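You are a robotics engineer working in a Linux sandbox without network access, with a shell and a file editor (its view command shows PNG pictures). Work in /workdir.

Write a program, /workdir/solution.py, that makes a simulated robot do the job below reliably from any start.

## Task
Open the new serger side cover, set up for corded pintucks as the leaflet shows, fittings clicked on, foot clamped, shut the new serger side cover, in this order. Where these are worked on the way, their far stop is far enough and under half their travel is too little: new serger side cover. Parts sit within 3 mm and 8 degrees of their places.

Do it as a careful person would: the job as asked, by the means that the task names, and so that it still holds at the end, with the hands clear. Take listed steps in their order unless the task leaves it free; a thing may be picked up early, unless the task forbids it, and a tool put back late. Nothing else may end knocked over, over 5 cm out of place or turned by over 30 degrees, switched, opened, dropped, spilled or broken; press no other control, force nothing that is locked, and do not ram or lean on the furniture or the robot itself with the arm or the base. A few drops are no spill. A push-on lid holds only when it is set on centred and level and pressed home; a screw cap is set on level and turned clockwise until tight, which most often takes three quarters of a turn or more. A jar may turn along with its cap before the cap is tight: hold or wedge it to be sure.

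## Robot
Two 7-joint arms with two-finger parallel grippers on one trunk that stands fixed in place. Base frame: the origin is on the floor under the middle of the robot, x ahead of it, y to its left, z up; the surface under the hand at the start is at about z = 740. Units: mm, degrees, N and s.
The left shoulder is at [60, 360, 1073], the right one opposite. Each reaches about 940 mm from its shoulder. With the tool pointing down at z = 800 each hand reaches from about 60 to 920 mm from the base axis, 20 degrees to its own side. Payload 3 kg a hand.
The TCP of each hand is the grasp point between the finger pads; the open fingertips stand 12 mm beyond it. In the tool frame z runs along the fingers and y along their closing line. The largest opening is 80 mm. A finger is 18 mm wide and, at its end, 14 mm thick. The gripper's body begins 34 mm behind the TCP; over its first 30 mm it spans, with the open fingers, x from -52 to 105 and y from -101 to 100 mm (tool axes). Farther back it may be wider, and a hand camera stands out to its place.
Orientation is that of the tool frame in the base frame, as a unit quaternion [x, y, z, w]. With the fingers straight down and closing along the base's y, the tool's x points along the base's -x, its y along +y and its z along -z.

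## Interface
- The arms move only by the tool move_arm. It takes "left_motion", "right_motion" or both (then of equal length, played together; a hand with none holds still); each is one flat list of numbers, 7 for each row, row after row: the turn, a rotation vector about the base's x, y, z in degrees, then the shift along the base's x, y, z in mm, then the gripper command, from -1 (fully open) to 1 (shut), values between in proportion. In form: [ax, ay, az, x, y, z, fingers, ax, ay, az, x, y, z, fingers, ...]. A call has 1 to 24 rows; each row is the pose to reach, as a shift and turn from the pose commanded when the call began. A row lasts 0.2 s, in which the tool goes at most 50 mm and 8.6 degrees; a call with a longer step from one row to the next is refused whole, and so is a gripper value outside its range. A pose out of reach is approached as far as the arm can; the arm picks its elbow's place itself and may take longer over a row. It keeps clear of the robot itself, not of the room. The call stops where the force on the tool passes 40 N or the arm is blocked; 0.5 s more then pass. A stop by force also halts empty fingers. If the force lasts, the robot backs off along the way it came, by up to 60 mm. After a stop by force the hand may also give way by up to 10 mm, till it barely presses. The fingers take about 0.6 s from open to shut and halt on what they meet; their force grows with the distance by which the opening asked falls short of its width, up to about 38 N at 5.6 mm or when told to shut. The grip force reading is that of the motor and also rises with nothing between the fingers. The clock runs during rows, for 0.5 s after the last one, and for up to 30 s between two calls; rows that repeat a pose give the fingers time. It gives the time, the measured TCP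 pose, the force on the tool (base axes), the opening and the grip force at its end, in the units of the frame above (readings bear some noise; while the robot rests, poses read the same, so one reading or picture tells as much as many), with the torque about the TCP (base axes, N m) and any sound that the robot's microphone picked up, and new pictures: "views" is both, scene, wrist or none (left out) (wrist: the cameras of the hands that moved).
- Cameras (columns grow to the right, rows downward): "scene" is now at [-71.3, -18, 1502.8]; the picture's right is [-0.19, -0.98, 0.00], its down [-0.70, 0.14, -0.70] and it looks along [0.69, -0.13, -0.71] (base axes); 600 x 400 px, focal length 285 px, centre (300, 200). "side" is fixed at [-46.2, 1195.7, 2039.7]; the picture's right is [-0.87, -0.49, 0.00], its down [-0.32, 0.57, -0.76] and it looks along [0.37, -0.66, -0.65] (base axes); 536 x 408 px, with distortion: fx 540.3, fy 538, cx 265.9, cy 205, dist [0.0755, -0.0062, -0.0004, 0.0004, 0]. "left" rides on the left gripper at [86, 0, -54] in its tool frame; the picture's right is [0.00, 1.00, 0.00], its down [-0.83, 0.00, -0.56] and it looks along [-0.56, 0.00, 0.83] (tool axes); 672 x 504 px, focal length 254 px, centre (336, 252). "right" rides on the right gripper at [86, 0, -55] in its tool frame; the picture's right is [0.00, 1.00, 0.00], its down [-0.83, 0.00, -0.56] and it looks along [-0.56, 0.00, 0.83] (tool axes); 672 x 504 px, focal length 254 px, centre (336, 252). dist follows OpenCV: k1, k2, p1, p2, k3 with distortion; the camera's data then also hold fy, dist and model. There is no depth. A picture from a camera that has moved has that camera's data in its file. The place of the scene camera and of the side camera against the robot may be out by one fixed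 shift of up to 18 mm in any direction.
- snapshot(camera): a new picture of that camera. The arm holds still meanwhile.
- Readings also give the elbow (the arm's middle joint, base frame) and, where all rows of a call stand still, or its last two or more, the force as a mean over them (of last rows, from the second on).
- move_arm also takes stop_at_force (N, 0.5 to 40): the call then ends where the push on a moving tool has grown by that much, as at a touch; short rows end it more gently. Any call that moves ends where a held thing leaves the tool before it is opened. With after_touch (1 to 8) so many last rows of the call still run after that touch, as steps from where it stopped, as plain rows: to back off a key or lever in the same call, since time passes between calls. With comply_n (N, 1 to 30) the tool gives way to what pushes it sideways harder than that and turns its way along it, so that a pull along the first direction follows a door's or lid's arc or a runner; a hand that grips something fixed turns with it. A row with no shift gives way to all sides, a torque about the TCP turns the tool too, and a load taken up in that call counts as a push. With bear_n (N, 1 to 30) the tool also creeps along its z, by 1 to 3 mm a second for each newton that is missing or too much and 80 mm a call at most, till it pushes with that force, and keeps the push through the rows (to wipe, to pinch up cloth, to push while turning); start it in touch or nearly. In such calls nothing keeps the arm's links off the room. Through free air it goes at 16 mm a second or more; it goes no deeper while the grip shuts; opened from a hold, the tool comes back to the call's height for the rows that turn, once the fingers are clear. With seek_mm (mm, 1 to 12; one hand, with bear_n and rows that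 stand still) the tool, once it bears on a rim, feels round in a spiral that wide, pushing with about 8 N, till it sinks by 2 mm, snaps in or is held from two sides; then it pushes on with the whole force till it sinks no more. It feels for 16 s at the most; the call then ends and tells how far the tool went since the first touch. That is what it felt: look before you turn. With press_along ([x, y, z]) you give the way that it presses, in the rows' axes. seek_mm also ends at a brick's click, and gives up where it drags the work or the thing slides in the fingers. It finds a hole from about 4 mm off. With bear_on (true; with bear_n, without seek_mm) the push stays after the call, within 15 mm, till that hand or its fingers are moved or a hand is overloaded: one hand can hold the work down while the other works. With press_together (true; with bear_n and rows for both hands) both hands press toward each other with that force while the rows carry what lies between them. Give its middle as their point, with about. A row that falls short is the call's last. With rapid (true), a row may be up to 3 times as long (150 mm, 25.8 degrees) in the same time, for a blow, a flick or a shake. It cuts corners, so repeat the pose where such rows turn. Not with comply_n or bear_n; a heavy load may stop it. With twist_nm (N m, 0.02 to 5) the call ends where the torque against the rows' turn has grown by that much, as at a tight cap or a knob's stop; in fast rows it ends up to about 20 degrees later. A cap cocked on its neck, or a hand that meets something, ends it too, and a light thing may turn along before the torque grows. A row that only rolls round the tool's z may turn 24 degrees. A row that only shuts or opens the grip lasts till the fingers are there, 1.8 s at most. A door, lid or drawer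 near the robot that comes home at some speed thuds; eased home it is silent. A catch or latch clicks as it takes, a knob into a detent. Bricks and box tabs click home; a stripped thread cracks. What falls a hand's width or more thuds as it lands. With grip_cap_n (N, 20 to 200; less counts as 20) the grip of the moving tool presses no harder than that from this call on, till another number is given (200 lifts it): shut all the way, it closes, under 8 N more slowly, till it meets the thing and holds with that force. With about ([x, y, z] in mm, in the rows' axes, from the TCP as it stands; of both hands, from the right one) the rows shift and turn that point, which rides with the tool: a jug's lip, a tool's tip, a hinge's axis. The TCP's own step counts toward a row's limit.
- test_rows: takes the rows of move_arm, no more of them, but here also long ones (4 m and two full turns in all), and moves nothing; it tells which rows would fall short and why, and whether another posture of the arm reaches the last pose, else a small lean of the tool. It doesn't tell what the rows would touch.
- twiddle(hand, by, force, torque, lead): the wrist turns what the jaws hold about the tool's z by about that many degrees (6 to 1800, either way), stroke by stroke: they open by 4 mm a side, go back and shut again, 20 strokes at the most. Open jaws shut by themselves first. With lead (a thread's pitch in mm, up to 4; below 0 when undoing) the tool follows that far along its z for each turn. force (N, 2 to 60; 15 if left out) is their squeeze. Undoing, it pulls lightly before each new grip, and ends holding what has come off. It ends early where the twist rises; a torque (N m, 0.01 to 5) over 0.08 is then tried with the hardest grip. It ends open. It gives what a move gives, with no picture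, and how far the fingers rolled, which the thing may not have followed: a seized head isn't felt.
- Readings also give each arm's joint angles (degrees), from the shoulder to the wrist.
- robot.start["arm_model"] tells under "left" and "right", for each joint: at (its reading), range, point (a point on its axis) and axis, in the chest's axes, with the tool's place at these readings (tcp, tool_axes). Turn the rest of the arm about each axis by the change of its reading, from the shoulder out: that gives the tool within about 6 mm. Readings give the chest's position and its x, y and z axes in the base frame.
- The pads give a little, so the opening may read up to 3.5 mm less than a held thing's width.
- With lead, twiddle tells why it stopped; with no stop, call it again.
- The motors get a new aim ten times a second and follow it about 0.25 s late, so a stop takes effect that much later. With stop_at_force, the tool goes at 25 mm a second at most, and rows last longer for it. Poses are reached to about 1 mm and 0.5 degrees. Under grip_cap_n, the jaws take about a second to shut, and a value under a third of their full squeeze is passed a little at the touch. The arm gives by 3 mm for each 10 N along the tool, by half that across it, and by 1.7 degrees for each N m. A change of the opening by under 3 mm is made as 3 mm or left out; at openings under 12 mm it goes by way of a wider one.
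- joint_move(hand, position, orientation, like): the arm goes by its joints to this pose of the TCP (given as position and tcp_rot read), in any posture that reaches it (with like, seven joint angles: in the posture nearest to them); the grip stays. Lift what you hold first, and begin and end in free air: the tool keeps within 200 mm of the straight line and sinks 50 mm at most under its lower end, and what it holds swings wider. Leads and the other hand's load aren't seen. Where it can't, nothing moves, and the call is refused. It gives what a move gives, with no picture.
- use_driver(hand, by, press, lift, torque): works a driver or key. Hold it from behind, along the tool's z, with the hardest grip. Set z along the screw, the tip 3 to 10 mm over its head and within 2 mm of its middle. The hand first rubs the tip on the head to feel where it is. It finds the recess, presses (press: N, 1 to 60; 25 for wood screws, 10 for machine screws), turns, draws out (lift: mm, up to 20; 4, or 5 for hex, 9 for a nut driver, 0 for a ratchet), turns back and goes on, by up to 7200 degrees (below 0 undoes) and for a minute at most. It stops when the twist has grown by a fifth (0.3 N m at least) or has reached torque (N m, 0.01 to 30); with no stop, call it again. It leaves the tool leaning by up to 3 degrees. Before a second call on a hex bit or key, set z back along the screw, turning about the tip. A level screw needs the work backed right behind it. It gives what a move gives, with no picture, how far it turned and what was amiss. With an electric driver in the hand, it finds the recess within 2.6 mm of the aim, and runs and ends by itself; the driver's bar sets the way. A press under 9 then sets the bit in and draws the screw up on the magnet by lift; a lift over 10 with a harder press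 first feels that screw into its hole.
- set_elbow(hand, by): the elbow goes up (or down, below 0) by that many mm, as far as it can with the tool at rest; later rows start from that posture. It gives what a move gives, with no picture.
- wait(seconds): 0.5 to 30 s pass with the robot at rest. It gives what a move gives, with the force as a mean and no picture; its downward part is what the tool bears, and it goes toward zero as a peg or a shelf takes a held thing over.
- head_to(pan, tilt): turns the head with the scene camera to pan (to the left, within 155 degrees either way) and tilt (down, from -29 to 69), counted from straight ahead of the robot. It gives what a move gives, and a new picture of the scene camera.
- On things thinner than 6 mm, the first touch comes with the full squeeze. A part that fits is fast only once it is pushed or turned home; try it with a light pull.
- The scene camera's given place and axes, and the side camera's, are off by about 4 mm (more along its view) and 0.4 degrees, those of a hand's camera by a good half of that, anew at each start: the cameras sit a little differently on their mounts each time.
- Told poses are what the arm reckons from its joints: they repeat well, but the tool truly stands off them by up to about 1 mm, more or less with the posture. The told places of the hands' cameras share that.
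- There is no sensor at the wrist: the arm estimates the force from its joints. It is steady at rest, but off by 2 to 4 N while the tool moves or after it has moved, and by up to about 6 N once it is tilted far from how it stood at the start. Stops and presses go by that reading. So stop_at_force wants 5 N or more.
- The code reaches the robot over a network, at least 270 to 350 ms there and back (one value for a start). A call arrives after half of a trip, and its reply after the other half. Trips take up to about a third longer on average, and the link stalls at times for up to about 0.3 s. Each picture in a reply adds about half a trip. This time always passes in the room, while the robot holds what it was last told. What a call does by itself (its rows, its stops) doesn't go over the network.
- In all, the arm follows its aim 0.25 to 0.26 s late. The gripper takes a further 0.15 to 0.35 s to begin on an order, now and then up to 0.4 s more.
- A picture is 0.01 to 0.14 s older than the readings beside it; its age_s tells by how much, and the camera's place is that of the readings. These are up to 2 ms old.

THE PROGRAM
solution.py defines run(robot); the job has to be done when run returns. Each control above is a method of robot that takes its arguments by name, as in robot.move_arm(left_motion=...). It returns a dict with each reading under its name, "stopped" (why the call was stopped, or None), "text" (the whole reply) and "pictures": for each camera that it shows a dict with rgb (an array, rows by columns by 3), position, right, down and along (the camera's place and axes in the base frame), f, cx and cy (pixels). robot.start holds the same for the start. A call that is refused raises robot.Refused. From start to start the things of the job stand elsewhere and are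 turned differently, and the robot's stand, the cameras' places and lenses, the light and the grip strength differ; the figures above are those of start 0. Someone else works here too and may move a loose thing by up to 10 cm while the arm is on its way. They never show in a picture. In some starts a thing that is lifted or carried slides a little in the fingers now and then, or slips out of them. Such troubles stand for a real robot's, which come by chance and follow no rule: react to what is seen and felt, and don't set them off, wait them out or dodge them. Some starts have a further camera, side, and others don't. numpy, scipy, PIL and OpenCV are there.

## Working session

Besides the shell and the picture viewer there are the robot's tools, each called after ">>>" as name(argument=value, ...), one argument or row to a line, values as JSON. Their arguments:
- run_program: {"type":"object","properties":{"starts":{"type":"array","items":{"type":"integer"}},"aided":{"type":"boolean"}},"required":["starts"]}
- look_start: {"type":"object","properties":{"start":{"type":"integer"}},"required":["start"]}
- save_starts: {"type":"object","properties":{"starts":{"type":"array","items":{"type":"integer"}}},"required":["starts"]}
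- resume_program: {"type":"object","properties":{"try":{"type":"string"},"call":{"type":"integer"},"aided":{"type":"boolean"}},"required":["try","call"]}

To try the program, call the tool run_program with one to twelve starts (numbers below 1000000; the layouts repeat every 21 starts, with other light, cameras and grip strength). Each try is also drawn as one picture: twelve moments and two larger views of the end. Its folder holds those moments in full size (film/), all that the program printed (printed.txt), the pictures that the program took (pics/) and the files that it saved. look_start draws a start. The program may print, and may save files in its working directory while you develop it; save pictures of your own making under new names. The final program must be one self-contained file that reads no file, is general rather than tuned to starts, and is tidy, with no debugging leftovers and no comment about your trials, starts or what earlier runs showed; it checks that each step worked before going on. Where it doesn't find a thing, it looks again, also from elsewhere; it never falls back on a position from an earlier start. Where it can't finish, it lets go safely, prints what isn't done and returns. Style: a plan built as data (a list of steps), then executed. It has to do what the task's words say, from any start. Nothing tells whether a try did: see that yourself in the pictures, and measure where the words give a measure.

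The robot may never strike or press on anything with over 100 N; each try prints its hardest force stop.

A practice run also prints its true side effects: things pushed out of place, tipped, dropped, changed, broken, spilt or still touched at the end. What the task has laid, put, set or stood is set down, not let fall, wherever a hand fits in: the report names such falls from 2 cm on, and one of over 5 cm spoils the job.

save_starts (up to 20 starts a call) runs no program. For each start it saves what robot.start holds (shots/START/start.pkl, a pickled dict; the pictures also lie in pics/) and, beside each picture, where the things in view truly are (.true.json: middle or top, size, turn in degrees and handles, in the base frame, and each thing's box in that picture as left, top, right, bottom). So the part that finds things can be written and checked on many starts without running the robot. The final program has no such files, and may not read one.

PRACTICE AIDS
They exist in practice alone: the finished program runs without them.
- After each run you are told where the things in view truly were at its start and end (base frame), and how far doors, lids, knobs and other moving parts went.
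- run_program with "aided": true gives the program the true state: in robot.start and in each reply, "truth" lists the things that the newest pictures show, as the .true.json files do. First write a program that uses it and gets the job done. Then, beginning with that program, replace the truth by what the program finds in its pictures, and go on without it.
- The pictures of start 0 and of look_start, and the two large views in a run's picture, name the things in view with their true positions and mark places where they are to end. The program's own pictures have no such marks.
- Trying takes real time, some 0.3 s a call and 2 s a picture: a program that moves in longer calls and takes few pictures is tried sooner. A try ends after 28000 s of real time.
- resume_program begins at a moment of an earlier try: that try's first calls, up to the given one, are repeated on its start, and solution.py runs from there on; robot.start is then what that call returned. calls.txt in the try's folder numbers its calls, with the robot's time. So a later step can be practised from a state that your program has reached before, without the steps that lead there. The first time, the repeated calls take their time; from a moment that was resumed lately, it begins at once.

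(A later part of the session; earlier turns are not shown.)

```bash
cd /workdir && cat src/e_eye.py src/f_fit.py src/g_parts.py
```

```text
# ---------------------------------------------------------------- seeing

COLOURS = {"red": (0.70, 0.25, 0.26), "orange": (0.52, 0.25, 0.09), "yellow": (0.56, 0.45, 0.11),
           "blue": (0.15, 0.30, 0.43), "purple": (0.17, 0.08, 0.25), "wood": (0.80, 0.63, 0.47)}
DARKEST = {"grey": 0.54, "black": 0.25}


class View:
    """A picture from a hand's camera."""

    def __init__(self, hand, picture):
        axes = np.array([picture[name] for name in ("right", "down", "along")], float).T
        self.hand, self.told = hand, Pose(hand.pose.at(HAND_CAMERA.p), Rotation.from_matrix(axes).as_matrix())
        self.pose, self.tool, self.gap = self.told @ hand.correction, hand.pose, hand.gap
        self.focal, self.centre = picture["f"], vec(picture["cx"], picture["cy"]) - 0.5
        self.raw = np.asarray(picture["rgb"], np.uint8)
        self.clear = self.uncovered(hand.gap)
        shown = self.raw[self.clear][::7].astype(np.float32)
        sums = shown.sum(1)
        self.white = np.median(shown[sums >= np.percentile(sums, 75)], axis=0)
        self.masks = {}

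    def uncovered(self, gap):
        """Where the hand's own fingers and body don't hide the room."""
        mask = np.ones(self.raw.shape[:2], np.uint8)
        pieces = [corners((-20, -40, -40), (21, 40, -33))]
        for side in (1, -1):
            pad = corners((-10, -1, -7), (10, 15, 13))
            shank = np.vstack([corners((-11, 4, -7), (11, 15, -5)), corners((-12, 10, -36), (12, 29, -30))])
            pieces += [(piece + (0, gap / 2, 0)) * (1, side, 1) for piece in (pad, shank)]
        for piece in pieces:
            local = HAND_CAMERA.local(piece)
            pixels = local[:, :2] / local[:, 2:] * self.focal + self.centre
            cv2.fillConvexPoly(mask, cv2.convexHull(pixels.round().astype(np.int32)), 0)
        mask[int(self.centre[1] + 0.8 * self.focal):] = 0
        return cv2.erode(mask, np.ones((5, 5), np.uint8), borderValue=0) > 0

    def project(self, points):
        """The pixels of points; those behind the camera fall far outside the picture."""
        local = self.pose.local(points)
        depth = local[..., 2:]
        return np.where(depth > 10, local[..., :2] / np.maximum(depth, 10) * self.focal + self.centre, -1e4)

    def rays(self, pixels):
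        flat = (np.asarray(pixels, float) - self.centre) / self.focal
        return unit(np.concatenate([flat, np.ones_like(flat[..., :1])], -1) @ self.pose.R.T)

    def at_height(self, pixels, z):
        rays = self.rays(pixels)
        return self.pose.p + rays * (z - self.pose.p[2]) / np.minimum(rays[..., 2:], -1e-3)

    def shows(self, pixels, mask=None):
        """Whether the pixels lie in the uncovered part of the picture, or in a mask."""
        rows, columns = self.clear.shape
        column, row = np.moveaxis(np.clip(pixels + 0.5, 0, (columns - 1, rows - 1)).astype(int), -1, 0)
        return (self.clear if mask is None else mask)[row, column]

    def tinted(self, colour, points):
        """Whether the picture has a colour where these points would be."""
        if colour not in self.masks:
            self.masks[colour] = looks(self.raw / self.white, colour) & self.clear
        return self.shows(self.project(points), self.masks[colour])

    def colours(self, pixels):
        """The colours at rows of pixels, as shares of white."""
        return cv2.remap(self.raw, np.float32(pixels), None, cv2.INTER_LINEAR) / self.white


def strength(rgb, colour):
    """How much of a colour there is: about 1 on it and 0 beside it, in proportion where they mix."""
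    if colour in DARKEST:
        return rgb.mean(-1) * -1.6
    chroma = vec(*COLOURS[colour]) - np.mean(COLOURS[colour])
    return rgb @ (chroma / (chroma @ chroma))


def looks(rgb, colour, leeway=1.0):
    """Which of the colours could be this one, in any light or shade."""
    hsv = cv2.cvtColor(np.float32(rgb).reshape(1, -1, 3), cv2.COLOR_RGB2HSV).reshape(rgb.shape)
    hue, saturation, value = np.moveaxis(hsv, -1, 0)
    if colour in DARKEST:
        return (value < DARKEST[colour] * leeway) & (saturation * value < 0.08 * leeway)
    own_hue, own_saturation, _ = cv2.cvtColor(np.float32([[COLOURS[colour]]]), cv2.COLOR_RGB2HSV)[0, 0]
    spread = 12 if own_hue < 60 or colour == "red" else 30
    return ((np.abs(wrapped(hue - own_hue)) < spread * leeway) & (saturation * value > 0.05 / leeway) &
            (saturation > 0.5 * own_saturation / leeway ** 2) & (saturation < 1.55 * own_saturation * leeway))


# ---------------------------------------------------------------- fitting shapes to pictures

def depth_in(polygon, pixels):
    """How far inside a convex outline the pixels lie."""
    along = unit(np.roll(polygon, -1, 0) - polygon)
    return ((pixels[:, None] - polygon) * (along[:, ::-1] * (-1, 1))).sum(-1).min(1)


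class Shape:
    """How a thing looks: convex pieces (colour, corners), the upper ones last, and straight edges.

    The colour "any" stands for an outline of either contrast; a piece without a colour only hides others.
    """

    def __init__(self, pieces=(), edges=()):
        self.pieces = [(colour, np.array(points, float)) for colour, points in pieces]
        self.edges = np.array(edges, float).reshape(-1, 2, 3)
        self.tints = {colour: np.vstack([points for own, points in self.pieces if own == colour])
                      for colour, _ in self.pieces if colour not in (None, "any")}
        self.middle = np.vstack([*self.tints.values()] or [Z]).mean(0) * (1, 1, 0)

    def outline(self, view, pose):
        """For each piece: its colour, points on the outline, and the way out in the picture."""
        hulls = []
        for colour, points in self.pieces:
            pixels = view.project(pose.at(points))
            if pixels.min() < -5e3:
                return
            order = cv2.convexHull(np.float32(pixels), returnPoints=False)[:, 0]
            edge_on = np.ptp(points[:, 2]) == 0 and unit(pose.local(view.pose.p) - points[0])[2] < 0.2
            if len(order) > 2 and not edge_on:
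                hulls.append((colour, points[order], pixels[order]))
        for k, (colour, points, _) in enumerate(hulls):
            if colour:
                spots, normals = self.along(view, pose, points, np.roll(points, -1, 0))
                pixels, free = view.project(pose.at(spots)), np.ones(len(spots), bool)
                for j, (other, _, polygon) in enumerate(hulls):
                    if j > k or j < k and other == colour:
                        free &= depth_in(polygon, pixels + normals) < -0.3
                yield colour, spots[free], normals[free]
        if len(self.edges):
            yield ("any", *self.along(view, pose, self.edges[:, 0], self.edges[:, 1]))

    @staticmethod
    def along(view, pose, a, b):
        """Evenly spaced points on the lines from a to b, with the lines' normals in the picture."""
        runs = view.project(pose.at(b)) - view.project(pose.at(a))
        lengths = np.linalg.norm(runs, axis=1)
        lengths[lengths > 2000] = 0
        ends = np.cumsum(lengths)
        count = int(np.clip(ends[-1] / 2, 12, 240)) if ends[-1] > 6 else 0
        at = (np.arange(count) + 0.5) / max(count, 1) * ends[-1]
        line = np.searchsorted(ends, at)
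        share = 1 - (ends[line] - at) / lengths[line]
        return a[line] + (b - a)[line] * share[:, None], unit(runs[line])[:, ::-1] * (1, -1)


def edges_near(view, colour, pixels, normals, reach):
    """How far along each normal the edge of a colour lies, and whether there is a clear one."""
    steps = np.arange(-reach - 2, reach + 2.1, 0.5)
    rgb = view.colours(pixels[:, None] + normals[:, None] * steps[:, None])
    if colour == "any":
        amount = rgb.mean(-1)
        drop = np.abs(amount[:, :-4] - amount[:, 4:]) / (amount.mean(1, keepdims=True) + 0.03)
    else:
        amount = strength(rgb, colour)
        drop = amount[:, :-4] - amount[:, 4:]
    steps, each = steps[2:-2], np.arange(len(pixels))
    peaks = np.where(drop >= ndimage.maximum_filter1d(drop, 3, axis=1), drop, 0)
    best = 2 + np.argmax((np.minimum(peaks, 0.3 + 0.3 * peaks) * (1 - 0.4 * (steps / reach) ** 2))[:, 2:-2], 1)
    window = np.stack([drop[each, best + k] for k in range(-2, 3)], 1)
    weights = np.maximum(window - 0.6 * window[:, 2:3], 1e-6)
    clear = peaks[each, best] > 0.09
    if colour != "any":
        clear &= looks(rgb[each, best - 1], colour, 1.5)
    return steps[best] + weights @ np.arange(-1, 1.1, 0.5) / weights.sum(1), clear


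def fit(views, shape, pose, leeway, axes=np.eye(3), reaches=(6, 3, 2, 1.5)):
    """Moves a shape onto its outline in the views.

    The leeway says how far it may shift along, and turn about, each of the axes. Returns the pose
    and, for each view that should show it, the share of the outline that was found.
    """
    leeway, start, x = vec(*leeway), pose, np.zeros(6)

    def moved(by):
        return Pose(start.p + axes @ (by * leeway)[:3], from_vector(axes @ (by * leeway)[3:]) @ start.R)
    for reach in reaches:
        pose, nudged = moved(x), [moved(x + 1e-3 * e) for e in np.eye(6)]
        slopes, offsets, shares = [np.empty((0, 6))], [np.empty(0)], []
        for view in views:
            found = shown = whole = 0
            for colour, spots, normals in shape.outline(view, pose):
                pixels = view.project(pose.at(spots))
                seen = view.shows(pixels + 2 * normals) & view.shows(pixels - 2 * normals)
                whole += len(seen)
                if seen.any():
                    spots, normals, pixels = spots[seen], normals[seen], pixels[seen]
                    zoom = max(1.0, 0.55 * view.focal / view.pose.local(pose.at(spots))[:, 2].mean())
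                    offset, clear = edges_near(view, colour, pixels, normals, reach * zoom)
                    slope = np.stack([((view.project(p.at(spots)) - pixels) * normals).sum(1) for p in nudged], 1)
                    slopes.append(slope[clear] * 1e3)
                    offsets.append(offset[clear])
                    found, shown = found + (clear & (np.abs(offset) < 1.2 * zoom)).sum(), shown + len(clear)
            if shown > 0.3 * whole:
                shares.append(found / shown)
        slope, offset, step = np.vstack(slopes), np.concatenate(offsets), np.zeros(6)
        for scale in (reach, reach / 2, reach / 4, reach / 4):
            weighted = slope.T / (1 + ((offset - slope @ step) / scale) ** 2)
            step = np.linalg.solve(weighted @ slope + np.eye(6), weighted @ offset - x)
        x = x + step
    return moved(x), shares


def support(shares):
    """One figure for how well a fit held: other things may hide the shape in half of the views."""
    return float(np.mean(sorted(shares)[len(shares) // 2:])) if shares else 0.0


def best_fit(views, shape, starts, leeway, **options):
    """The best of the fits from several starts: (support, pose)."""
    pose, shares = max((fit(views, shape, start, leeway, **options) for start in starts),
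                       key=lambda pair: sum(pair[1]) / (len(pair[1]) + 0.2))
    return support(shares), pose


def end_of_rod(view, top, end):
    """The pixel where a plain rod ends, going down it from a point toward and past the point where it should end."""
    a, b = view.project([top, end])
    line = a + np.arange(0, np.linalg.norm(b - a) + 40, 0.5)[:, None] * unit(b - a)
    line = line[view.shows(line)]
    strip = view.colours(line[:, None] + np.outer(np.arange(-2, 3), unit(b - a)[::-1] * (1, -1)))
    change = np.abs(strip[6:] - strip[:-6]).mean((1, 2))
    marked = np.flatnonzero(change > max(0.04, 3 * np.median(change[:60]))) if len(change) > 60 else []
    return line[3 + marked[0] + np.argmax(change[marked[0]:][:7])] if len(marked) else None


def likely(views, shape, attitude, places, count):
    """Those of the places where the views best show a shape's colours, and others round them."""
    scores, size = np.zeros(len(places)), 22.0
    for colour, points in shape.tints.items():
        points = attitude.at(points) - attitude.at(shape.middle) * (1, 1, 0)
        middle, radius = points.mean(0), np.ptp(points[:, :2], axis=0).max() / 2
        inner = middle + 0.6 * (points[::len(points) // 6 + 1] - middle)
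        outer = rings((1.2 * radius + 4, points[:, 2].min()), count=6) + middle * (1, 1, 0)
        total, weights = np.zeros(len(places)), np.full(len(places), 0.25 * len(views))
        for view in views:
            seen = np.flatnonzero(view.shows(view.project(places + middle)))
            inside, outside = (view.tinted(colour, places[seen, None] + probes).mean(1) for probes in (inner, outer))
            total[seen] += inside - outside
            weights[seen] += 1
        scores, size = scores + total / weights / len(shape.tints), max(size, radius)
    best = []
    while len(best) < count and scores.max(initial=0) > 0.04:
        near = np.linalg.norm(places - places[np.argmax(scores)], axis=1) < size
        best.append(np.average(places, axis=0, weights=near * np.maximum(scores - 0.6 * scores.max(), 0)))
        scores[near] = 0
    return best


def in_sight(view, point, solids, margin=0.0):
    """Whether a point is in the picture, with none of the solids before it."""
    sight = np.linspace(view.pose.p, point, 40)[:-1]
    return view.shows(view.project(point)) and clearance(solids, np.c_[sight, 0 * sight[:, 0]]) > margin


def search(views, shape, attitudes, places, leeway, solids, count=6):
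    """The best fits of a shape, in any of its attitudes, over the places: (support, pose), the best first."""
    found = []
    for place in likely(views, shape, attitudes[0], places, count):
        near = sorted((view for view in views if in_sight(view, place + attitudes[0].p + 15 * Z, solids)),
                      key=lambda view: np.linalg.norm(view.pose.p - place))[:6]
        close = any(np.linalg.norm(view.pose.p - place - attitudes[0].p) < 250 for view in near)
        poses = [level(0, 0, 0, yaw) @ pose for pose in attitudes for yaw in ((-10, 0, 10) if close and leeway[5] else (0,))]
        poses = [pose.shifted(place - pose.at(shape.middle) * (1, 1, 0)) for pose in poses]
        score, pose = best_fit(near, shape, poses, leeway, reaches=(8, 5, 3, 2, 1.5))
        if all(np.linalg.norm(pose.p - other.p) > 12 for _, other in found):
            found.append((score, pose))
    return sorted(found, key=lambda pair: -pair[0])


# ---------------------------------------------------------------- the serger and its parts

BED, DECK, PIN_TOP, MAST_TOP = 855.0, 949.0, 1010.0, 1144.0
PINS = [(153.0, -186.7), (153.0, -258.8), (147.7, -335.0), (54.7, -339.8)]
MAST = (98.0, -278.8)
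HINGE, COVER_TRAVEL = vec(0, 0, 758), 55.0
LEVER_PIVOT, LEVER_TRAVEL = vec(0.3, 36, 912), 50.0
SERGER_BODY = {
    "bed": Block((-130, -184, TABLE), (126, -58, BED)),
    "pillar": Block((-38, -308, TABLE), (173, -183, DECK)),
    "door handle": Block((-46, -300, 866), (-36, -284, 902)),
    "head": Block((-34, -308, 920), (75, 31, 1016), 38),
    "thread guides": Block((70, -308, 940), (83, -120, 998)),
    "face": Block((-34, -58, 903), (74, 31, 975), 6),
    "take-up": Block((-42, -56, 908), (-30, -24, 1005), 3),
    "needle housing": Block((-39, -80, 922), (-15, -59, 950)),
    "needle": Block((-38, -80, 880), (25, -60, 925)),
    "slider": Block((-42, -126, 950), (-30, -102, 968)),
    "selector": Block((-44, -262, 955), (-30, -240, 975)),
    "dial": Block((-30, -329, 940), (14, -305, 984), 21),
    "feed lever": Block((-33, -331, 802), (1, -305, 815)),
    "handwheel": Block((50, -332, 786), (118, -305, 854), 33),
    "deck": Block((21, -364, 893), (191, -149, DECK)),
    "lever": Block((-30, 28, 886), (8, 44, 921)),
    "mast": Post((*MAST, DECK), MAST_TOP - DECK, 6.5),
    **{f"pin {k}": Post((*pin, DECK), PIN_TOP - DECK, 6.5, 3) for k, pin in enumerate(PINS)}}
COVER_BODY = {
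    "cover wall": Block((-125, -8, -6), (126, 2, 96)),
    "cover top": Block((-129, -58, 88), (126, 2, 96)),
    "cover front": Block((-122, -58, 0), (-80, 0, 96)),
    "cover back": Block((116, -58, 0), (126, 0, 96)),
    "cover handle": Block((-51, 0, 79), (-9, 9, 87))}
BED_EDGES = [[(*a, BED), (*b, BED)] for a, b in [
    ((-129.9, -62), (-129.9, -170)), ((-115, -183.8), (-40, -183.8)), ((-35.1, -92), (-35.1, -178)),
    ((-80, -87), (-40, -87)), ((-82.7, -60), (-82.7, -85))]]
COVER_EDGES = [[(-129.9, -15, 97), (-129.9, -52, 97)], [(-115, 1.3, 97), (-45, 1.3, 97)]]
DECK_EDGES = [[(*a, DECK), (*b, DECK)] for a, b in [
    ((190.8, -165), (190.8, -345)), ((40, -364.3), (175, -364.3)), ((100, -148.7), (175, -148.7))]]
LABEL = ("red", corners((-31.2, -92, 948.5), (-31.2, -61, 972)))
MAST_SHAPE = Shape([("any", rings((5, DECK), (5, 1108))), ("any", rings((6.5, 1108), (6.5, MAST_TOP)))])
UPRIGHTS = [("any", rings((6.3, DECK), (3, PIN_TOP)) + (*pin, 0)) for pin in PINS] + [
    (colour, points + (*MAST, 0)) for colour, points in MAST_SHAPE.pieces]
PLATE = Shape([("black", corners((-52, -84.1, BED), (-29, -81, BED)))], [[(*a, BED), (*b, BED)] for a, b in [
    ((-82.5, -60), (-82.5, -80)), ((-80, -87.1), (-38, -87.1)), ((-34.5, -92), (-34.5, -130)),
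    ((-0.9, -90), (-0.9, -104)), ((-130, -62), (-130, -130))]])
SERGER = Shape([LABEL, *UPRIGHTS], BED_EDGES + DECK_EDGES + list(np.add(COVER_EDGES, HINGE)))


class Kind:
    """A sort of part: how it looks, the room that it takes, and where it is gripped.

    Its origin is in the middle of its underside. The pads reach down to `low` over that and close to `gap`.
    """

    def __init__(self, pieces, body, low=0.0, gap=0.0, rests=(TABLE, BED), is_round=True, leeway=None):
        self.shape, self.body, self.rests, self.is_round = Shape(pieces), body, rests, is_round
        self.low, self.gap, self.opening = low, gap, max(gap + 12, 26)
        self.balls = np.vstack([solid.balls() for solid in body])
        self.leeway = leeway or (10, 10, 0, 0, 0, 0 if is_round else 15)

    def attitudes(self, height):
        return [level(0, 0, height, yaw) for yaw in range(0, 1 if self.is_round else 360, 30)]

    def grasp(self, base, azimuth, tilt):
        """The tool's pose with the middle of its pads over the base."""
        height = self.low + 9 * (math.cos(math.radians(tilt)) + abs(math.sin(math.radians(tilt))))
        return placed(pointing(azimuth, tilt), base + height * Z, PAD_MIDDLE)


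def cone_kind(colour):
    return Kind([(colour, rings((27.7, 8), (18, 100), (16.5, 104))), (None, rings((12, 103), (12, 113))),
                 ("any", rings((5.8, 113.5)))],
                [Post((0, 0, 0), 103, 27.5, 17), Post((0, 0, 103), 9, 12)], 82, 38)


HOLDER = Kind([("grey", rings((24.7, 0), (24.7, 4))), ("grey", rings((16, 4), (12.7, 44))), ("black", rings((7.2, 44.4)))],
              [Post((0, 0, 0), 4, 25), Post((0, 0, 4), 40, 16, 12.5)], 30, 25.5)
REEL = Kind([("purple", rings((19, 3), (19, 33))), ("any", rings((21, 33), (21, 36))), ("black", rings((7, 36)))],
            [Post((0, 0, 0), 36, 21)], 26, 41)
CAP = Kind([("red", rings((17, 0), (17, 3))), ("red", rings((10, 3), (10, 12)))],
           [Post((0, 0, 0), 3, 17), Post((0, 0, 3), 9, 10)], 4.2, 19)
FOOT = Kind([("any", np.vstack([corners((-9.3, -8, 0), (9.3, 16, 2.4)), corners((-9.3, -20.8, 5), (9.3, -20.8, 6.6))])),
             ("orange", corners((-8.5, 14.2, 4.9), (8.5, 20.1, 4.9)))],
            [Block((-9.3, -21, 0), (9.3, 21, 8))], 0, 18, (760.0, TABLE, BED), False)
GUIDE = Kind([("orange", np.vstack([corners((-5, -5.7, 2), (15, 5.7, 2)), corners((-1, -5.7, 5.4), (8.5, 5.7, 5.4))])),
              ("orange", corners((-15, -6, 0), (15, 6, 2))),
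              ("orange", rings((4.9, -4.3), (4.9, 4.3))[:, (0, 2, 1)] + (4, 0, 10.3))],
             [Block((-15, -6, 0), (15, 6, 3)), Block((-1, -5, 3), (9, 5, 15))], 2.8, 9, (756.0, TABLE, BED), False)
BAR = Kind([("any", rings((3, 0), (3, 170.5))), ("any", corners((-88, -7, 170.5), (170, 7, 178)))],
           [Post((0, 0, 0), 169, 3), Block((-89, -7, 170), (171, 21, 178))], 174.3, 8, is_round=False)
STEM = Shape([("any", rings((3, 0), (3, 90)))])
BAR_IN_STAND = Shape([*BAR.shape.pieces, (None, rings((12, -10), (12, 55)))])
BAR_GRASPS = [placed(turn(Z, angle) @ turn(Y, 90) @ turn(Z, roll), vec(x, 0, BAR.low), PAD_MIDDLE)
              for x in (-62, 62, 115) for angle in sorted(range(-165, 181, 15), key=abs) for roll in (90, -90)]
STAND = Kind([("wood", corners((-50, -40, 10), (50, 40, 10))), ("any", rings((12, 10), (12, 65)))],
             [Block((-50, -40, 0), (50, 40, 10)), Post((0, 0, 10), 55, 12)], is_round=False)


class Part:
    """A part, where it was last seen, and whether it is still to be fitted."""

    def __init__(self, name, kind):
        self.name, self.kind, self.pose, self.loose = name, kind, None, True

    def located(self):
        if self.pose is None:
            raise Trouble(f"the {self.name} isn't to be seen")
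        return self

    def solids(self):
        return [solid.moved(self.pose) for solid in self.kind.body]
```

```bash
cd /workdir && cat src/h_bench.py src/i_stance.py
```

```text
# ---------------------------------------------------------------- what stands where

REACH = (vec(150, -1100), vec(1150, 900))
SURE = 0.62


def around(centre, radius, spacing):
    places = grid(centre[:2] - radius, centre[:2] + radius, spacing).reshape(-1, 3)
    return places[np.linalg.norm((places - centre)[:, :2], axis=1) <= radius]


def crossings(found):
    """The points in the room that matched pixels show."""
    points = [np.empty((0, 3))]
    for a, here, b, there in found:
        rays_a, rays_b = a.rays(here), b.rays(there)
        across = np.cross(rays_a, rays_b)
        good = (np.abs(passing(a, here, b, there)) < 0.6) & (np.linalg.norm(across, axis=1) > 0.15)
        depths = np.sum(np.cross(b.pose.p - a.pose.p, rays_b) * across, 1) / (np.sum(across ** 2, 1) + 1e-9)
        points.append((a.pose.p + rays_a * depths[:, None])[good & (depths > 0)])
    return np.vstack(points)


class Bench:
    """The serger, its parts and all else on the table, as last seen."""

    def __init__(self):
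        kinds = {"guide": GUIDE, "foot": FOOT, "reel": REEL, "cap": CAP, "bar": BAR, "stand": STAND,
                 **{f"holder {k}": HOLDER for k in (1, 2, 3)},
                 **{f"{colour} cone": cone_kind(colour) for colour in ("orange", "yellow", "blue")}}
        self.parts = {name: Part(name, kind) for name, kind in kinds.items()}
        self.serger, self.plate, self.cover, self.clutter, self.bare = None, None, 0.0, [], None

    def cover_frame(self, angle):
        return self.serger @ Pose(HINGE, turn(X, -angle))

    def things(self):
        """The solids of everything, by name."""
        things = {"table": [Block((*REACH[0], TABLE - 40), (*REACH[1], TABLE))], "clutter": self.clutter}
        if self.serger:
            things.update({name: [solid.moved(self.serger)] for name, solid in SERGER_BODY.items()})
            things.update({name: [solid.moved(self.cover_frame(self.cover))] for name, solid in COVER_BODY.items()})
        return {**things, **{name: part.solids() for name, part in self.parts.items() if part.pose}}

    def solids(self, *without):
        return [solid for name, solids in self.things().items() if name not in without for solid in solids]

    def named(self, *names):
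        return [solid for name, solids in self.things().items() if name in names for solid in solids]

    def lacking(self, parts):
        other = copy.copy(self)
        other.parts = {name: part for name, part in self.parts.items() if part not in parts}
        return other

    def spot_of(self, part):
        height = part.located().pose.p[2]
        if part.kind is BAR and part.pose.upright:
            return Spot(part.pose, ("mast",), 0) if height > DECK else Spot(part.pose, ("stand", "table"), 75)
        return Spot(part.pose, ("table",), 160) if height < BED - 5 else Spot(part.pose, ("bed",), 12)

    def seat(self, pin, height):
        """The spot on one of the pins, over whatever is on it already."""
        pose = self.serger @ level(*PINS[pin], height)
        below = [name for name, part in self.parts.items()
                 if not part.loose and np.linalg.norm((part.pose.p - pose.p)[:2]) < 10]
        return Spot(pose, (f"pin {pin}", "deck", *below), PIN_TOP + 10 - height)

    def free_places(self, low, high, wanted, avoid=()):
        """Places on bare table between two corners, the free ones near the wanted one first."""
        places = grid(low, high, 20).reshape(-1, 3) + TABLE * Z
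        points = self.serger.at(places)
        bare = ndimage.map_coordinates(self.bare, (points[:, :2] - REACH[0]).T / 10, order=1)
        room = clearance([*self.solids("table"), *avoid], np.c_[points + 30 * Z, 0 * bare][:, None], 110.0)
        scores = np.minimum(3 * bare, room) - 0.1 * np.linalg.norm(places[:, :2] - wanted, axis=1)
        return points[np.argsort(-scores)][:12]

    def find_serger(self, views):
        """From its red label, with its front turned any way toward the robot."""
        label, rough = Shape([LABEL]), Shape([LABEL], SERGER.edges)
        for place in likely(views, label, level(0, 0, 0), grid(*REACH, 5).reshape(-1, 3), 8):
            starts = [placed(turn(Z, yaw), place, label.middle) for yaw in range(-72, 73, 8)]
            _, pose = best_fit(views, rough, starts, (10, 10, 0, 0, 0, 5), reaches=(10, 6, 3))
            pose, shares = fit(views, SERGER, pose, (5, 5, 0, 0, 0, 2))
            if support(shares) > SURE:
                self.serger = pose
                return

    def find(self, part, views, places):
        """Looks for a part over the places, where no other one is known to be. True if it is there."""
        kind = part.kind
        if kind is BAR:
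            stands = search(views, STAND.shape, STAND.attitudes(TABLE)[:6], places, STAND.leeway, [], 10)
            return any(self.fit_bar(views, stand, (0, 180)) for _, stand in stands)
        others = [other.pose.p for other in self.parts.values() if other.pose and other is not part]
        machine = self.named(*SERGER_BODY, *COVER_BODY)
        on_bed = clearance(self.named("bed"), np.c_[places + (BED - 20) * Z, 0 * places[:, 0]][:, None]) < 0
        for height in kind.rests:
            spots = places[on_bed == (height == BED)]
            for score, pose in search(views, kind.shape, kind.attitudes(height), spots, kind.leeway, machine):
                if score > SURE and all(np.linalg.norm(pose.p - other) > 20 for other in others):
                    part.pose = pose
                    return True
        return False

    def fit_bar(self, views, stand, yaws):
        """The bar leans toward its long arm in the wooden stand, its arms along the stand's length."""
        near = [stand.shifted(by) for by in (0 * Z, *rings((5, 0), (10, 0), count=5))]
        stands, stand = best_fit(views, STAND.shape, near, STAND.leeway, reaches=(5, 3, 2, 1.5))
        starts = [stand @ level(0, 0, 10, yaw) @ Pose((0, 0, 0), turn(Y, 0.5)) for yaw in yaws]
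        score, pose = best_fit(views, BAR_IN_STAND, starts, (0.1, 0.1, 0.1, 0.1, 0.1, 3), reaches=(6, 4, 3, 2, 2))
        if min(stands, score) > SURE:
            self.parts["bar"].pose, self.parts["stand"].pose = pose, stand
        return min(stands, score) > SURE

    def find_all(self, views):
        """Looks for whatever hasn't been found yet. Returns the names of what is still missing."""
        if self.serger is None:
            self.find_serger(views)
        if self.serger is None:
            return ["serger"]
        guide = self.parts["guide"]
        for part in self.parts.values():
            areas = [(self.serger.at((0, -200, 0)), radius, 5) for radius in (560, 800)]
            if part.kind is FOOT:
                areas = [(guide.pose.p, radius, 2.5) for radius in (80, 180) if guide.pose]
            if part.pose is None and part.kind is not STAND:
                any(self.find(part, views, around(*area)) for area in areas)
        return [name for name, part in self.parts.items() if part.pose is None]

    def lies_open(self, part, view):
        """Whether a view should show the part, if it is still where it was."""
        points = part.pose.at(np.vstack([points for _, points in part.kind.shape.pieces]))
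        return (view.shows(view.project(points)).mean() > 0.85 and np.linalg.norm(view.pose.p - part.pose.p) < 450 and
                in_sight(view, points.mean(0), self.solids(part.name, "table", "stand", "clutter"), 6))

    def measure(self, part, views, reaches=(12, 6, 3, 2, 2)):
        """Fits a part anew where it was last seen. False if it isn't there."""
        if part.kind is BAR and self.spot_of(part).ground[0] == "stand":
            stand = self.parts["stand"].pose
            return self.fit_bar(views, stand, [part.pose.yaw - stand.yaw])
        leeway = (0.5, 0.5, 1, 0.5, 0.5, 5) if part.kind is BAR and part.pose.upright else part.kind.leeway
        pose, shares = fit(views, part.kind.shape, part.pose, leeway, reaches=reaches)
        if support(shares) > SURE:
            part.pose = pose
        return support(shares) > SURE

    def review(self, view):
        """Follows up the loose parts that a view no longer shows in their places. Returns their names."""
        moved = []
        for part in self.parts.values():
            if part.loose and part.pose and part.kind.is_round and self.lies_open(part, view):
                before, (colour, points) = part.pose, part.kind.shape.pieces[0]
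                if view.tinted(colour, before.at(0.8 * points + 0.2 * points.mean(0))).mean() < 0.45:
                    if not (self.measure(part, [view]) or self.find(part, [view], around(before.p, 130, 4))):
                        part.pose = None
                    if part.pose and np.linalg.norm(part.pose.p - before.p) < 6:
                        part.pose = before
                    else:
                        moved.append(part.name)
        return moved

    def find_plate(self, view):
        """Notes the serger's frame as one close view of the needle plate shows it."""
        frame, shares = fit([view], PLATE, self.serger, (2, 2, 1, 0, 0, 0.5), reaches=(5, 3, 2, 1.5))
        self.plate = frame if support(shares) > SURE else self.serger

    def map_clutter(self, views, found):
        """Maps what else stands on the table: by where no bare top is seen, and by matched pixels."""
        cells, known = grid(*REACH, 10), self.solids("table", "clutter")
        levels = TABLE + np.arange(0, 230, 12.0)
        points = cells[:, :, None] + levels[:, None] * Z
        bare, filled = np.zeros((2, *points.shape[:-1]))
        for view in views:
            free = np.uint8(view.clear)
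            for solid in known:
                pixels = view.project(solid.corners())
                if pixels.min() > -5e3:
                    cv2.fillConvexPoly(free, cv2.convexHull(np.int32(pixels)), 0)
            rgb = view.raw / view.white
            plain = (rgb.min(-1) > 0.45) & (np.ptp(rgb, axis=-1) < 0.2 * rgb.max(-1))
            pixels = view.project(points)
            bare += view.shows(pixels, plain & (free > 0))
            filled += view.shows(pixels, ~plain & (free > 0))
        table = ndimage.binary_opening((bare[..., 0] >= 2) & (bare[..., 0] > 2 * filled[..., 0]), iterations=2)
        hidden = bare[..., 0] + filled[..., 0] < 2
        top = ndimage.binary_fill_holes(ndimage.binary_closing(table | hidden, iterations=4))
        stacked = np.cumprod((filled >= 2) & (filled > 2.5 * bare), -1).sum(-1) * ndimage.binary_erosion(top)
        heights = ndimage.grey_dilation(np.where(stacked > 3, TABLE + 12.0 * stacked, 0), 3)
        spots = crossings(found)
        spots = spots[(spots[:, 2] > TABLE + 25) & (spots[:, 2] < MAST_TOP) &
                      ((spots[:, :2] > REACH[0]) & (spots[:, :2] < REACH[1])).all(1)]
        spots = spots[clearance(known, np.c_[spots, 0 * spots[:, 0]][:, None]) > 20]
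        spots = spots[cKDTree(spots).query_ball_point(spots, 30, return_length=True) >= 6]
        printed = np.zeros_like(heights)
        np.maximum.at(printed, tuple(np.int32((spots[:, :2] - REACH[0]) / 10 + 0.5).T), spots[:, 2] + 25)
        disc = np.linalg.norm(grid((-3, -3), (3, 3), 1), axis=-1) < 3.3
        beside_known = clearance(known, np.dstack([cells + (TABLE + 20) * Z, 0 * heights])[..., None, :], 60.0) < 50
        heights = np.maximum(heights * ~beside_known, ndimage.grey_dilation(printed, footprint=disc))
        self.clutter, self.bare = [Relief(cells, heights)], ndimage.distance_transform_edt(table, 10)


# ---------------------------------------------------------------- choosing how to carry a round part

ROOMY, GOOD = 12.0, 6.0
TILTS = (0, 10, -10, 20, -20, 30, -30, 40, -40, 50, -50, 60, -60)
BED_STOP = (-90, -138, BED)


class Spot:
    """A place where a part stands or is to stand, the things it rests on there, and the lift that frees it."""

    def __init__(self, pose, ground, rise, short=0.0):
        self.pose, self.ground, self.rise, self.short = pose, ground, rise, short

    def raised(self, by):
        """The same for a part that slides down the last bit by itself, where no hand fits in."""
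        return Spot(self.pose.shifted(by * Z), self.ground, self.rise - by, by)


class Stance:
    """A hand at a spot: its pose, the shifts by which it comes and goes with the part, and the one without."""

    def __init__(self, score, hand, spot, pose, loaded, empty):
        self.score, self.hand, self.spot, self.pose, self.loaded, self.empty = score, hand, spot, pose, loaded, empty


class Chooser:
    """Finds the roomiest way to carry a part, as the bench stands now."""

    def __init__(self, bench, hands):
        self.bench, self.hands = bench, hands
        self.stance, self.fixed_stance, self.ways_off = map(functools.cache, (self.stance, self.fixed_stance, self.ways_off))

    def ways_off(self, kind, spot, name):
        """Rows of shifts that free a part, the plainest first: straight up, or first aside along the table."""
        if spot.ground != ("table",):
            return [[spot.rise * Z]]
        balls, solids = carried(kind.balls, spot.pose), self.bench.solids(name, *spot.ground)
        ways = []
        for aside in [0 * Z, *rings((20, 4), (45, 4), (80, 4), (130, 4), count=12)]:
            way = [aside, aside + spot.rise * Z][not aside.any():]
            room = clearance(solids, swept(balls, shifts_along(way)), ROOMY)
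            if room.min() > min(room[0], GOOD) - 1:
                ways.append((min(room[-8:].min(), GOOD) - 0.03 * np.linalg.norm(aside), way))
        return [way for _, way in sorted(ways, key=lambda pair: -pair[0])]

    def stance(self, hand, kind, spot, tilt, name=None):
        """The roomiest stance with this tilt that the arm can take, or None. A name says that the part is there."""
        rolls = sorted(range(-170, 171, 5), key=abs)
        poses = [kind.grasp(spot.pose.p, hand.middle + roll, tilt) for roll in rolls]
        poses = [pose for pose in poses if hand.chain.spare(pose) > 2]
        if not poses:
            return None
        solids, ground = self.bench.solids(name, *spot.ground), self.bench.named(*spot.ground)
        own = hand_balls(kind.opening)
        bodies = np.array([carried(own, pose) for pose in poses])
        bounds = np.min([clearance(solids, bodies, ROOMY), 4 * clearance(ground, bodies, ROOMY),
                         [hand.chain.spare(pose) for pose in poses]], axis=0)
        out, best, least = 55.0 if spot.rise > 100 else max(55.0, spot.rise), None, 2.0
        for k in np.argsort(-bounds.round(), kind="stable"):
            if bounds[k] < least + 0.5:
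                break
            pose, back = poses[k], -poses[k].R[:, 2]

            def roomiest(ways):
                found = (0.0, None)
                for way in ways:
                    room = min(clearance(solids, swept(bodies[k], shifts_along(way)), ROOMY).min(), bounds[k],
                               hand.chain.spare(pose.shifted(way[-1])))
                    found = (room, way) if room > found[0] else found
                    if room > bounds[k] - 2:
                        break
                return found
            without, empty = roomiest([[out * Z]] * (abs(tilt) < 65) + [[out * back]] * (tilt != 0))
            if without <= least:
                continue
            ways = self.ways_off(kind, spot, name)
            with_part, loaded = roomiest(ways[:4] + [way for way in ways[4:] if tilt and
                                                     abs(wrapped(heading(way[0]) - heading(back))) < 25])
            palm = clearance(self.bench.named(name), swept(bodies[k, :len(PALM)], np.outer((0, 0.5, 1), empty[0])))
            score = min(with_part, without, 2 * palm.min())
            if score > least:
                score = min(score, hand.arm_room(solids + ground, [pose.shifted(by) for by in (*empty, 0 * Z, *loaded)]))
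            if score > least:
                best, least = Stance(score, hand, spot, pose, loaded, empty[0]), score
        return best

    def fixed_stance(self, hand, part, spot, grasp):
        """The stance in which a hand has a part at a spot by a grasp that is given in the part's frame."""
        pose, own = spot.pose @ grasp, hand_balls(part.kind.opening)
        way = [pose.backed(45), pose, pose.shifted(spot.rise * Z)]
        solids, ground = self.bench.solids(part.name, *spot.ground), self.bench.named(*spot.ground)
        score = min(ROOMY, *map(hand.chain.spare, way),
                    2 * clearance(part.kind.body, [carried(PALM, grasp.backed(by)) for by in (0, 25)]).min())
        if score > 2:
            bodies = [carried(own, step) for step in sweep(way)]
            score = min(score, clearance(solids, bodies, ROOMY).min(), ROOMY * clearance(ground, bodies, 1.0).min())
        if score > 2:
            score = min(score, hand.arm_room(solids + ground, way))
        return Stance(score, hand, spot, pose, [spot.rise * Z], way[0].p - pose.p)

    def fixed_carry(self, part, choices):
        """Stances to take and to leave a part: of the choices (grasp, spot), the first roomy one or else the best."""
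        source, best = self.bench.spot_of(part), (2.0, None)
        for (grasp, spot), hand in itertools.product(choices, self.hands):
            take = self.fixed_stance(hand, part, source, grasp)
            leave = self.fixed_stance(hand, part, spot, grasp) if take.score > best[0] else take
            if min(take.score, leave.score) > best[0]:
                best = min(take.score, leave.score), (take, leave)
            if best[0] > GOOD:
                break
        if best[1] is None:
            raise Trouble(f"no hand can take the {part.name}")
        return best[1]

    def carry(self, part, source, target):
        """The best single carry, as (score, [(stance to take it, stance to leave it)])."""
        best = (0.0, [])
        for tilt in TILTS:
            cost = 0.04 * abs(tilt)
            for hand in self.hands:
                if best[0] >= ROOMY - cost - 1:
                    return best
                leave = self.stance(hand, part.kind, target, tilt)
                if leave and leave.score - cost > best[0]:
                    take = self.stance(hand, part.kind, source, tilt, part.name)
                    if take and min(take.score, leave.score) - cost > best[0]:
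                        best = min(take.score, leave.score) - cost, [(take, leave)]
        return best

    def carries(self, parts, target):
        """The best way to bring one of the parts to the target, in one carry or by way of a stop: (score, part, legs)."""
        sources = {part: self.bench.spot_of(part) for part in parts}
        targets = [target] + [target.raised(8), target.raised(17)] * (parts[0].kind is HOLDER)
        stops = [None, Spot(self.bench.serger @ level(*BED_STOP), ("bed",), 12), *self.table_spots(parts)[:1]]
        best = (0.0, parts[0], [])
        for goal, stop, (part, source) in itertools.product(targets, stops, sources.items()):
            if best[0] >= GOOD and part is parts[0]:
                break
            if stop is None:
                score, legs = self.carry(part, source, goal)
            elif np.linalg.norm(stop.pose.p - source.pose.p) > 60:
                last = self.carry(part, stop, goal)
                first = self.carry(part, source, stop) if 0.85 * last[0] > best[0] else (0, [])
                score, legs = 0.85 * min(first[0], last[0]), first[1] + last[1]
            else:
                continue
            if score > best[0]:
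                best = score, part, legs
        return best

    def table_spots(self, parts):
        """Free spots to the right of the serger, well away from the parts."""
        away = [Post(part.pose.p, 100, 130) for part in parts]
        return [Spot(Pose(place), ("table",), 160)
                for place in self.bench.free_places((-320, -700), (260, -200), (-80, -470), away)]

    def next_move(self, parts, target):
        """The part to carry next and its legs: one of the parts, or a neighbour that has to make room for it."""
        score, part, legs = self.carries(parts, target)
        neighbours = sorted((other for other in self.bench.parts.values()
                             if other.loose and other.kind.is_round and other not in parts),
                            key=lambda other: np.linalg.norm(other.pose.p - part.pose.p))[:4]
        for group in [[other] for other in neighbours] + [neighbours] if score < GOOD / 2 and neighbours else ():
            if Chooser(self.bench.lacking(group), self.hands).carries(parts, target)[0] > score + 2:
                for other, spot in itertools.product(group, self.table_spots(parts)[:4]):
                    room, aside = self.carry(other, self.bench.spot_of(other), spot)
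                    if room > GOOD / 2:
                        return other, aside
        if score <= 0:
            raise Trouble(f"no hand can bring the {part.name} to its place")
        return part, legs
```

```bash
cd /workdir && cat src/j_work.py
```

```text
# ---------------------------------------------------------------- the moves that the steps are made of

OUTLOOKS = {
    "left": [(430, 330, 1220, -10, 8), (380, 90, 1200, 15, 22), (620, 230, 1220, 20, -20), (620, 440, 1200, -60, 10),
             (680, 300, 1200, -105, -8)],
    "right": [(430, -450, 1220, 5, 8), (380, -190, 1200, -5, 22), (660, -380, 1220, -30, -20),
              (560, -750, 1200, -20, 10), (620, -620, 1200, 60, 10), (700, -500, 1200, 105, -8)]}


class Hold:
    """A part in a hand, and how it lies in the tool's frame."""

    def __init__(self, hand, part, meant):
        """The pads have centred the part, even if the tool is not quite where it was meant to be."""
        self.hand, self.part, self.gap, self.source = hand, part, hand.gap, part.pose
        self.settle((hand.pose.inverse() @ part.pose).shifted(-hand.pose.local(meant.p)[1] * Y))
        part.pose = None

    def settle(self, pose):
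        self.pose, self.hand.load = pose, carried(self.part.kind.balls, pose)

    def check(self):
        """Looks at the part in the fingers, and follows up any slide."""
        view, tool, shape = self.hand.look(), self.hand.pose, self.part.kind.shape
        if self.hand.gap < self.gap / 2:
            raise Trouble(f"the {self.part.name} has slipped out of the fingers")
        still, _ = best_fit([view], shape, [tool @ self.pose], (0.4, 0.4, 0.4, 0.2, 0.2, 0.2), reaches=(3, 2))
        starts = [tool @ Pose((0, 0, 0), turn(Y, lean)) @ self.pose for lean in (0, -6, 6)]
        slides = [0 * Z, -4 * Z, -8 * Z, *np.outer((4, 8, 13, 19), tool.R[:, 2])]
        score, pose = best_fit([view], shape, [start.shifted(by) for start in starts for by in slides],
                               (2, 0.5, 2, 0.5, 3, 0.5), axes=tool.R, reaches=(6, 4, 2, 2))
        if score > max(still + 0.2, SURE):
            self.settle(tool.inverse() @ pose)
        if self.part.kind is BAR:
            self.sight_tip(view)

    def sight_tip(self, view):
        """The stem's sides tell in which direction its tip lies from the camera, and its end how far away."""
        pose = self.hand.pose @ self.pose
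        sight = unit((pose.p - view.pose.p) * (1, 1, 0))
        starts = [pose.shifted(by * np.cross(sight, Z)) for by in (0, -2, 2, -4, 4)]
        score, pose = best_fit([view], STEM, starts, (1, 1, 0, 0, 0, 0), reaches=(3, 2, 1.5))
        end = end_of_rod(view, pose.at(45 * Z), pose.p)
        if end is not None and abs(farther := (view.at_height(end, pose.p[2]) - pose.p) @ sight + 3) < 15:
            pose = pose.shifted(farther * sight)
        if score > SURE:
            self.settle(self.hand.pose.inverse() @ pose)

    def tool_for(self, base, R):
        """The tool's pose, turned about as given, that stands the part upright on a point."""
        lean = np.cross(R @ self.pose.R[:, 2], Z)
        angle = math.degrees(math.asin(np.linalg.norm(lean)))
        return placed(turn(unit(lean), min(angle, 10)) @ R if angle > 1 else R, base, self.pose.p)


class Worker:
    """Both hands at the bench."""

    def __init__(self, robot):
        self.rig, self.bench, self.hold = Rig(robot), Bench(), None
        self.left, self.right, self.parts = self.rig.left, self.rig.right, self.bench.parts

    def on_serger(self, u, v, z, azimuth, tilt, tip=PAD_TIP):
        return self.bench.serger @ placed(pointing(azimuth, tilt), vec(u, v, z), tip)

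    def other(self, hand):
        return self.right if hand is self.left else self.left

    def obstacles(self, hand, *without):
        return self.bench.solids(*without) + [self.other(hand).bulk()]

    def chooser(self):
        return Chooser(self.bench, (self.right, self.left))

    def handiest(self, way):
        """The hand whose arm takes a way most easily."""
        return max((self.left, self.right), key=lambda hand: max(
            (merit for merit, *_ in hand.postures_for(self.bench.solids(), way)), default=-np.inf))

    def try_travel(self, hand, goal, then=()):
        """Goes to a pose from which the ones after it can be reached. False if there is no way."""
        solids = self.obstacles(hand)
        route = hand.plan(solids, goal, then)
        if route:
            hand.take_route(solids, route)
        return route is not None

    def park(self, hand):
        if np.linalg.norm(hand.pose.p - hand.home.p) > 10 and not self.try_travel(hand, hand.home):
            raise Trouble(f"the {hand.side} hand finds no way back")

    def travel(self, hand, goal, then=()):
        self.park(self.other(hand))
        if not self.try_travel(hand, goal, then):
            raise Trouble(f"the {hand.side} hand finds no way")

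    def open_to(self, hand, opening):
        """Sets the opening of the empty hand; at its home, if there is no room for that where it is."""
        if opening > hand.gap and clearance(self.obstacles(hand), carried(hand_balls(opening), hand.pose)) < 3:
            self.park(hand)
        if opening != hand.opening:
            hand.grip(opening)

    def look_round(self, *hands):
        """Views of the table from above."""
        views = []
        for hand in hands:
            self.open_to(hand, OPEN)
            self.park(self.other(hand))
            for *place, azimuth, tilt in OUTLOOKS[hand.side]:
                if self.try_travel(hand, Pose(place, pointing(azimuth, tilt))):
                    views.append(hand.look())
        return views

    def review(self, view):
        moved = self.bench.review(view)
        if moved:
            raise Trouble(f"no longer in its place: {', '.join(moved)}")
        return view

    def approach(self, part, take):
        """Brings the empty hand before a part, measuring it anew on the way. Returns the pose to grip it in."""
        hand, before, views = take.hand, part.located().pose, []
        grasp = take.spot.pose.inverse() @ take.pose
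        pose = before @ grasp
        entry = pose.shifted(take.empty)
        self.open_to(hand, part.kind.opening)
        self.park(self.other(hand))
        if any(self.try_travel(hand, entry.shifted(far), [entry, pose])
               for far in (take.empty + 40 * Z, 90 * Z, 1.5 * take.empty)):
            views.append(self.review(hand.look()))
        self.travel(hand, entry, [pose, *(pose.shifted(by) for by in take.loaded)])
        views.append(self.review(hand.look()))
        if not self.bench.measure(part, views[-1:]) or not self.bench.measure(part, views, (3, 2, 2)):
            part.pose = None
            raise Trouble(f"the {part.name} isn't where it was")
        if np.linalg.norm(part.pose.p - before.p) > 6:
            raise Trouble(f"the {part.name} has moved")
        return part.pose @ grasp

    @contextlib.contextmanager
    def reaching_in(self, hand, *way_out):
        """However the work inside ends, the hand opens as before and comes out, unless it has taken a part.

        The way out is made of poses, or of shifts from where the hand then is.
        """
        opening = hand.opening
        try:
            yield
        finally:
            if self.hold is None:
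                hand.grip(opening)
                hand.go(*(leg if isinstance(leg, Pose) else hand.aim.shifted(leg)
                          for leg in way_out or [hand.aim.backed(45)]), step=10)

    def close_on(self, hand, what, gap):
        hand.grip(0)
        if abs(hand.gap - gap) > 0.1 * gap + 2:
            raise Trouble(f"the fingers have missed the {what}")

    def take(self, hand, part, pose, gap=None):
        """Goes the last bit to a part and grips it."""
        with self.reaching_in(hand, hand.aim):
            if hand.touch(pose, 6, 9) > 3:
                raise Trouble(f"something is in the way to the {part.name}")
            self.close_on(hand, part.name, gap or part.kind.gap)
            self.hold = Hold(hand, part, pose)

    def let_go(self, opening, *way_out):
        hand, part = self.hold.hand, self.hold.part
        part.pose, hand.load, self.hold = hand.pose @ self.hold.pose, NO_LOAD, None
        hand.grip(opening)
        hand.must_go(*way_out, step=10)

    def set_down(self, goal, height=20.0, slack=3.0):
        """Lowers the held part from over its place till it stands. Returns how high it has come to rest."""
        hand = self.hold.hand
        hand.go_exactly(goal.shifted(height * Z), step=10)
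        hand.touch(goal.shifted(-slack * Z), 4 if height > 20 else 2)
        return hand.pose.p[2] - goal.p[2]

    def feel_in(self, goal, height):
        """Feels round for the hole that the held part has missed, and lowers it to the goal."""
        hand = self.hold.hand
        hand.play([hand.aim] * 2, bear_n=10, seek_mm=5, press_along=[0, 0, -1])
        hand.aim = hand.pose
        goal = Pose((*hand.pose.p[:2], goal.p[2]), goal.R)
        if hand.pose.p[2] - goal.p[2] < height - 1.5:
            hand.touch(goal.shifted(-3 * Z))
        return hand.pose.p[2] - goal.p[2]

    def pick(self, part, take):
        pose = self.approach(part, take)
        self.take(take.hand, part, pose)
        take.hand.must_go(*[pose.shifted(by) for by in take.loaded], step=12)

    def press_on(self, hand, top):
        """Presses down with the tips of the shut fingers, from just over a pose. True if something has snapped home."""
        hand.go_exactly(top.shifted(5 * Z), step=5)
        with self.reaching_in(hand, top.shifted(25 * Z)):
            hand.touch(top.shifted(-5 * Z), 1, 5)
            return hand.press()

    def carry(self, part, take, leave, snaps=False):
        """Takes a round part by one stance and leaves it by another."""
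        hand, spot = take.hand, leave.spot
        self.pick(part, take)
        way_in = [leave.pose.shifted(by) for by in reversed(leave.loaded)]
        self.travel(hand, way_in[0], way_in[1:] + [leave.pose])
        self.hold.check()
        goal = self.hold.tool_for(spot.pose.p, leave.pose.R)
        for by in leave.loaded[:0:-1]:
            hand.must_go(goal.shifted(by), goal.shifted(leave.loaded[0]), step=12)
        on_pin = spot.ground[0] not in ("table", "bed")
        height = self.set_down(goal, spot.rise - 4 if on_pin else 10, 0 if spot.short else 3)
        if on_pin and height > 6:
            height = self.feel_in(goal, height)
        if height > 6:
            hand.go(goal.shifted(spot.rise * Z), step=10)
            raise Trouble(f"the {part.name} doesn't go down")
        snapped = snaps and hand.press()
        self.let_go(part.kind.opening, hand.pose.shifted(leave.empty))
        self.confirm(hand, part, spot.pose.shifted(-spot.short * Z))
        return snapped

    def confirm(self, hand, part, place, tolerance=4.0):
        """Looks whether a part that has just been let go stands at a place; if need be, again from higher up."""
        for _ in range(2):
            part.pose = place
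            if self.bench.measure(part, [hand.look()]) and np.linalg.norm(part.pose.p - place.p) < tolerance:
                return
            part.pose = place
            self.try_travel(hand, hand.aim.shifted(50 * Z))
        part.pose = None
        raise Trouble(f"the {part.name} doesn't stand where it was put")

    def recover(self):
        """After a trouble: frees the hands, and finds again what has been lost sight of."""
        if self.hold:
            hand, part, source = self.hold.hand, self.hold.part, self.hold.source
            if hand.gap > self.hold.gap / 2 and part.kind is BAR:
                return
            if hand.gap > self.hold.gap / 2:
                goal = source @ self.hold.pose.inverse()
                self.travel(hand, goal.shifted(80 * Z), [goal])
                self.set_down(goal)
                self.let_go(part.kind.opening, goal.backed(55))
                part.pose = source
            hand.load, self.hold = NO_LOAD, None
        if self.bench.serger and any(part.pose is None for part in self.parts.values()):
            self.bench.find_all(self.look_round(self.left, self.right))
```

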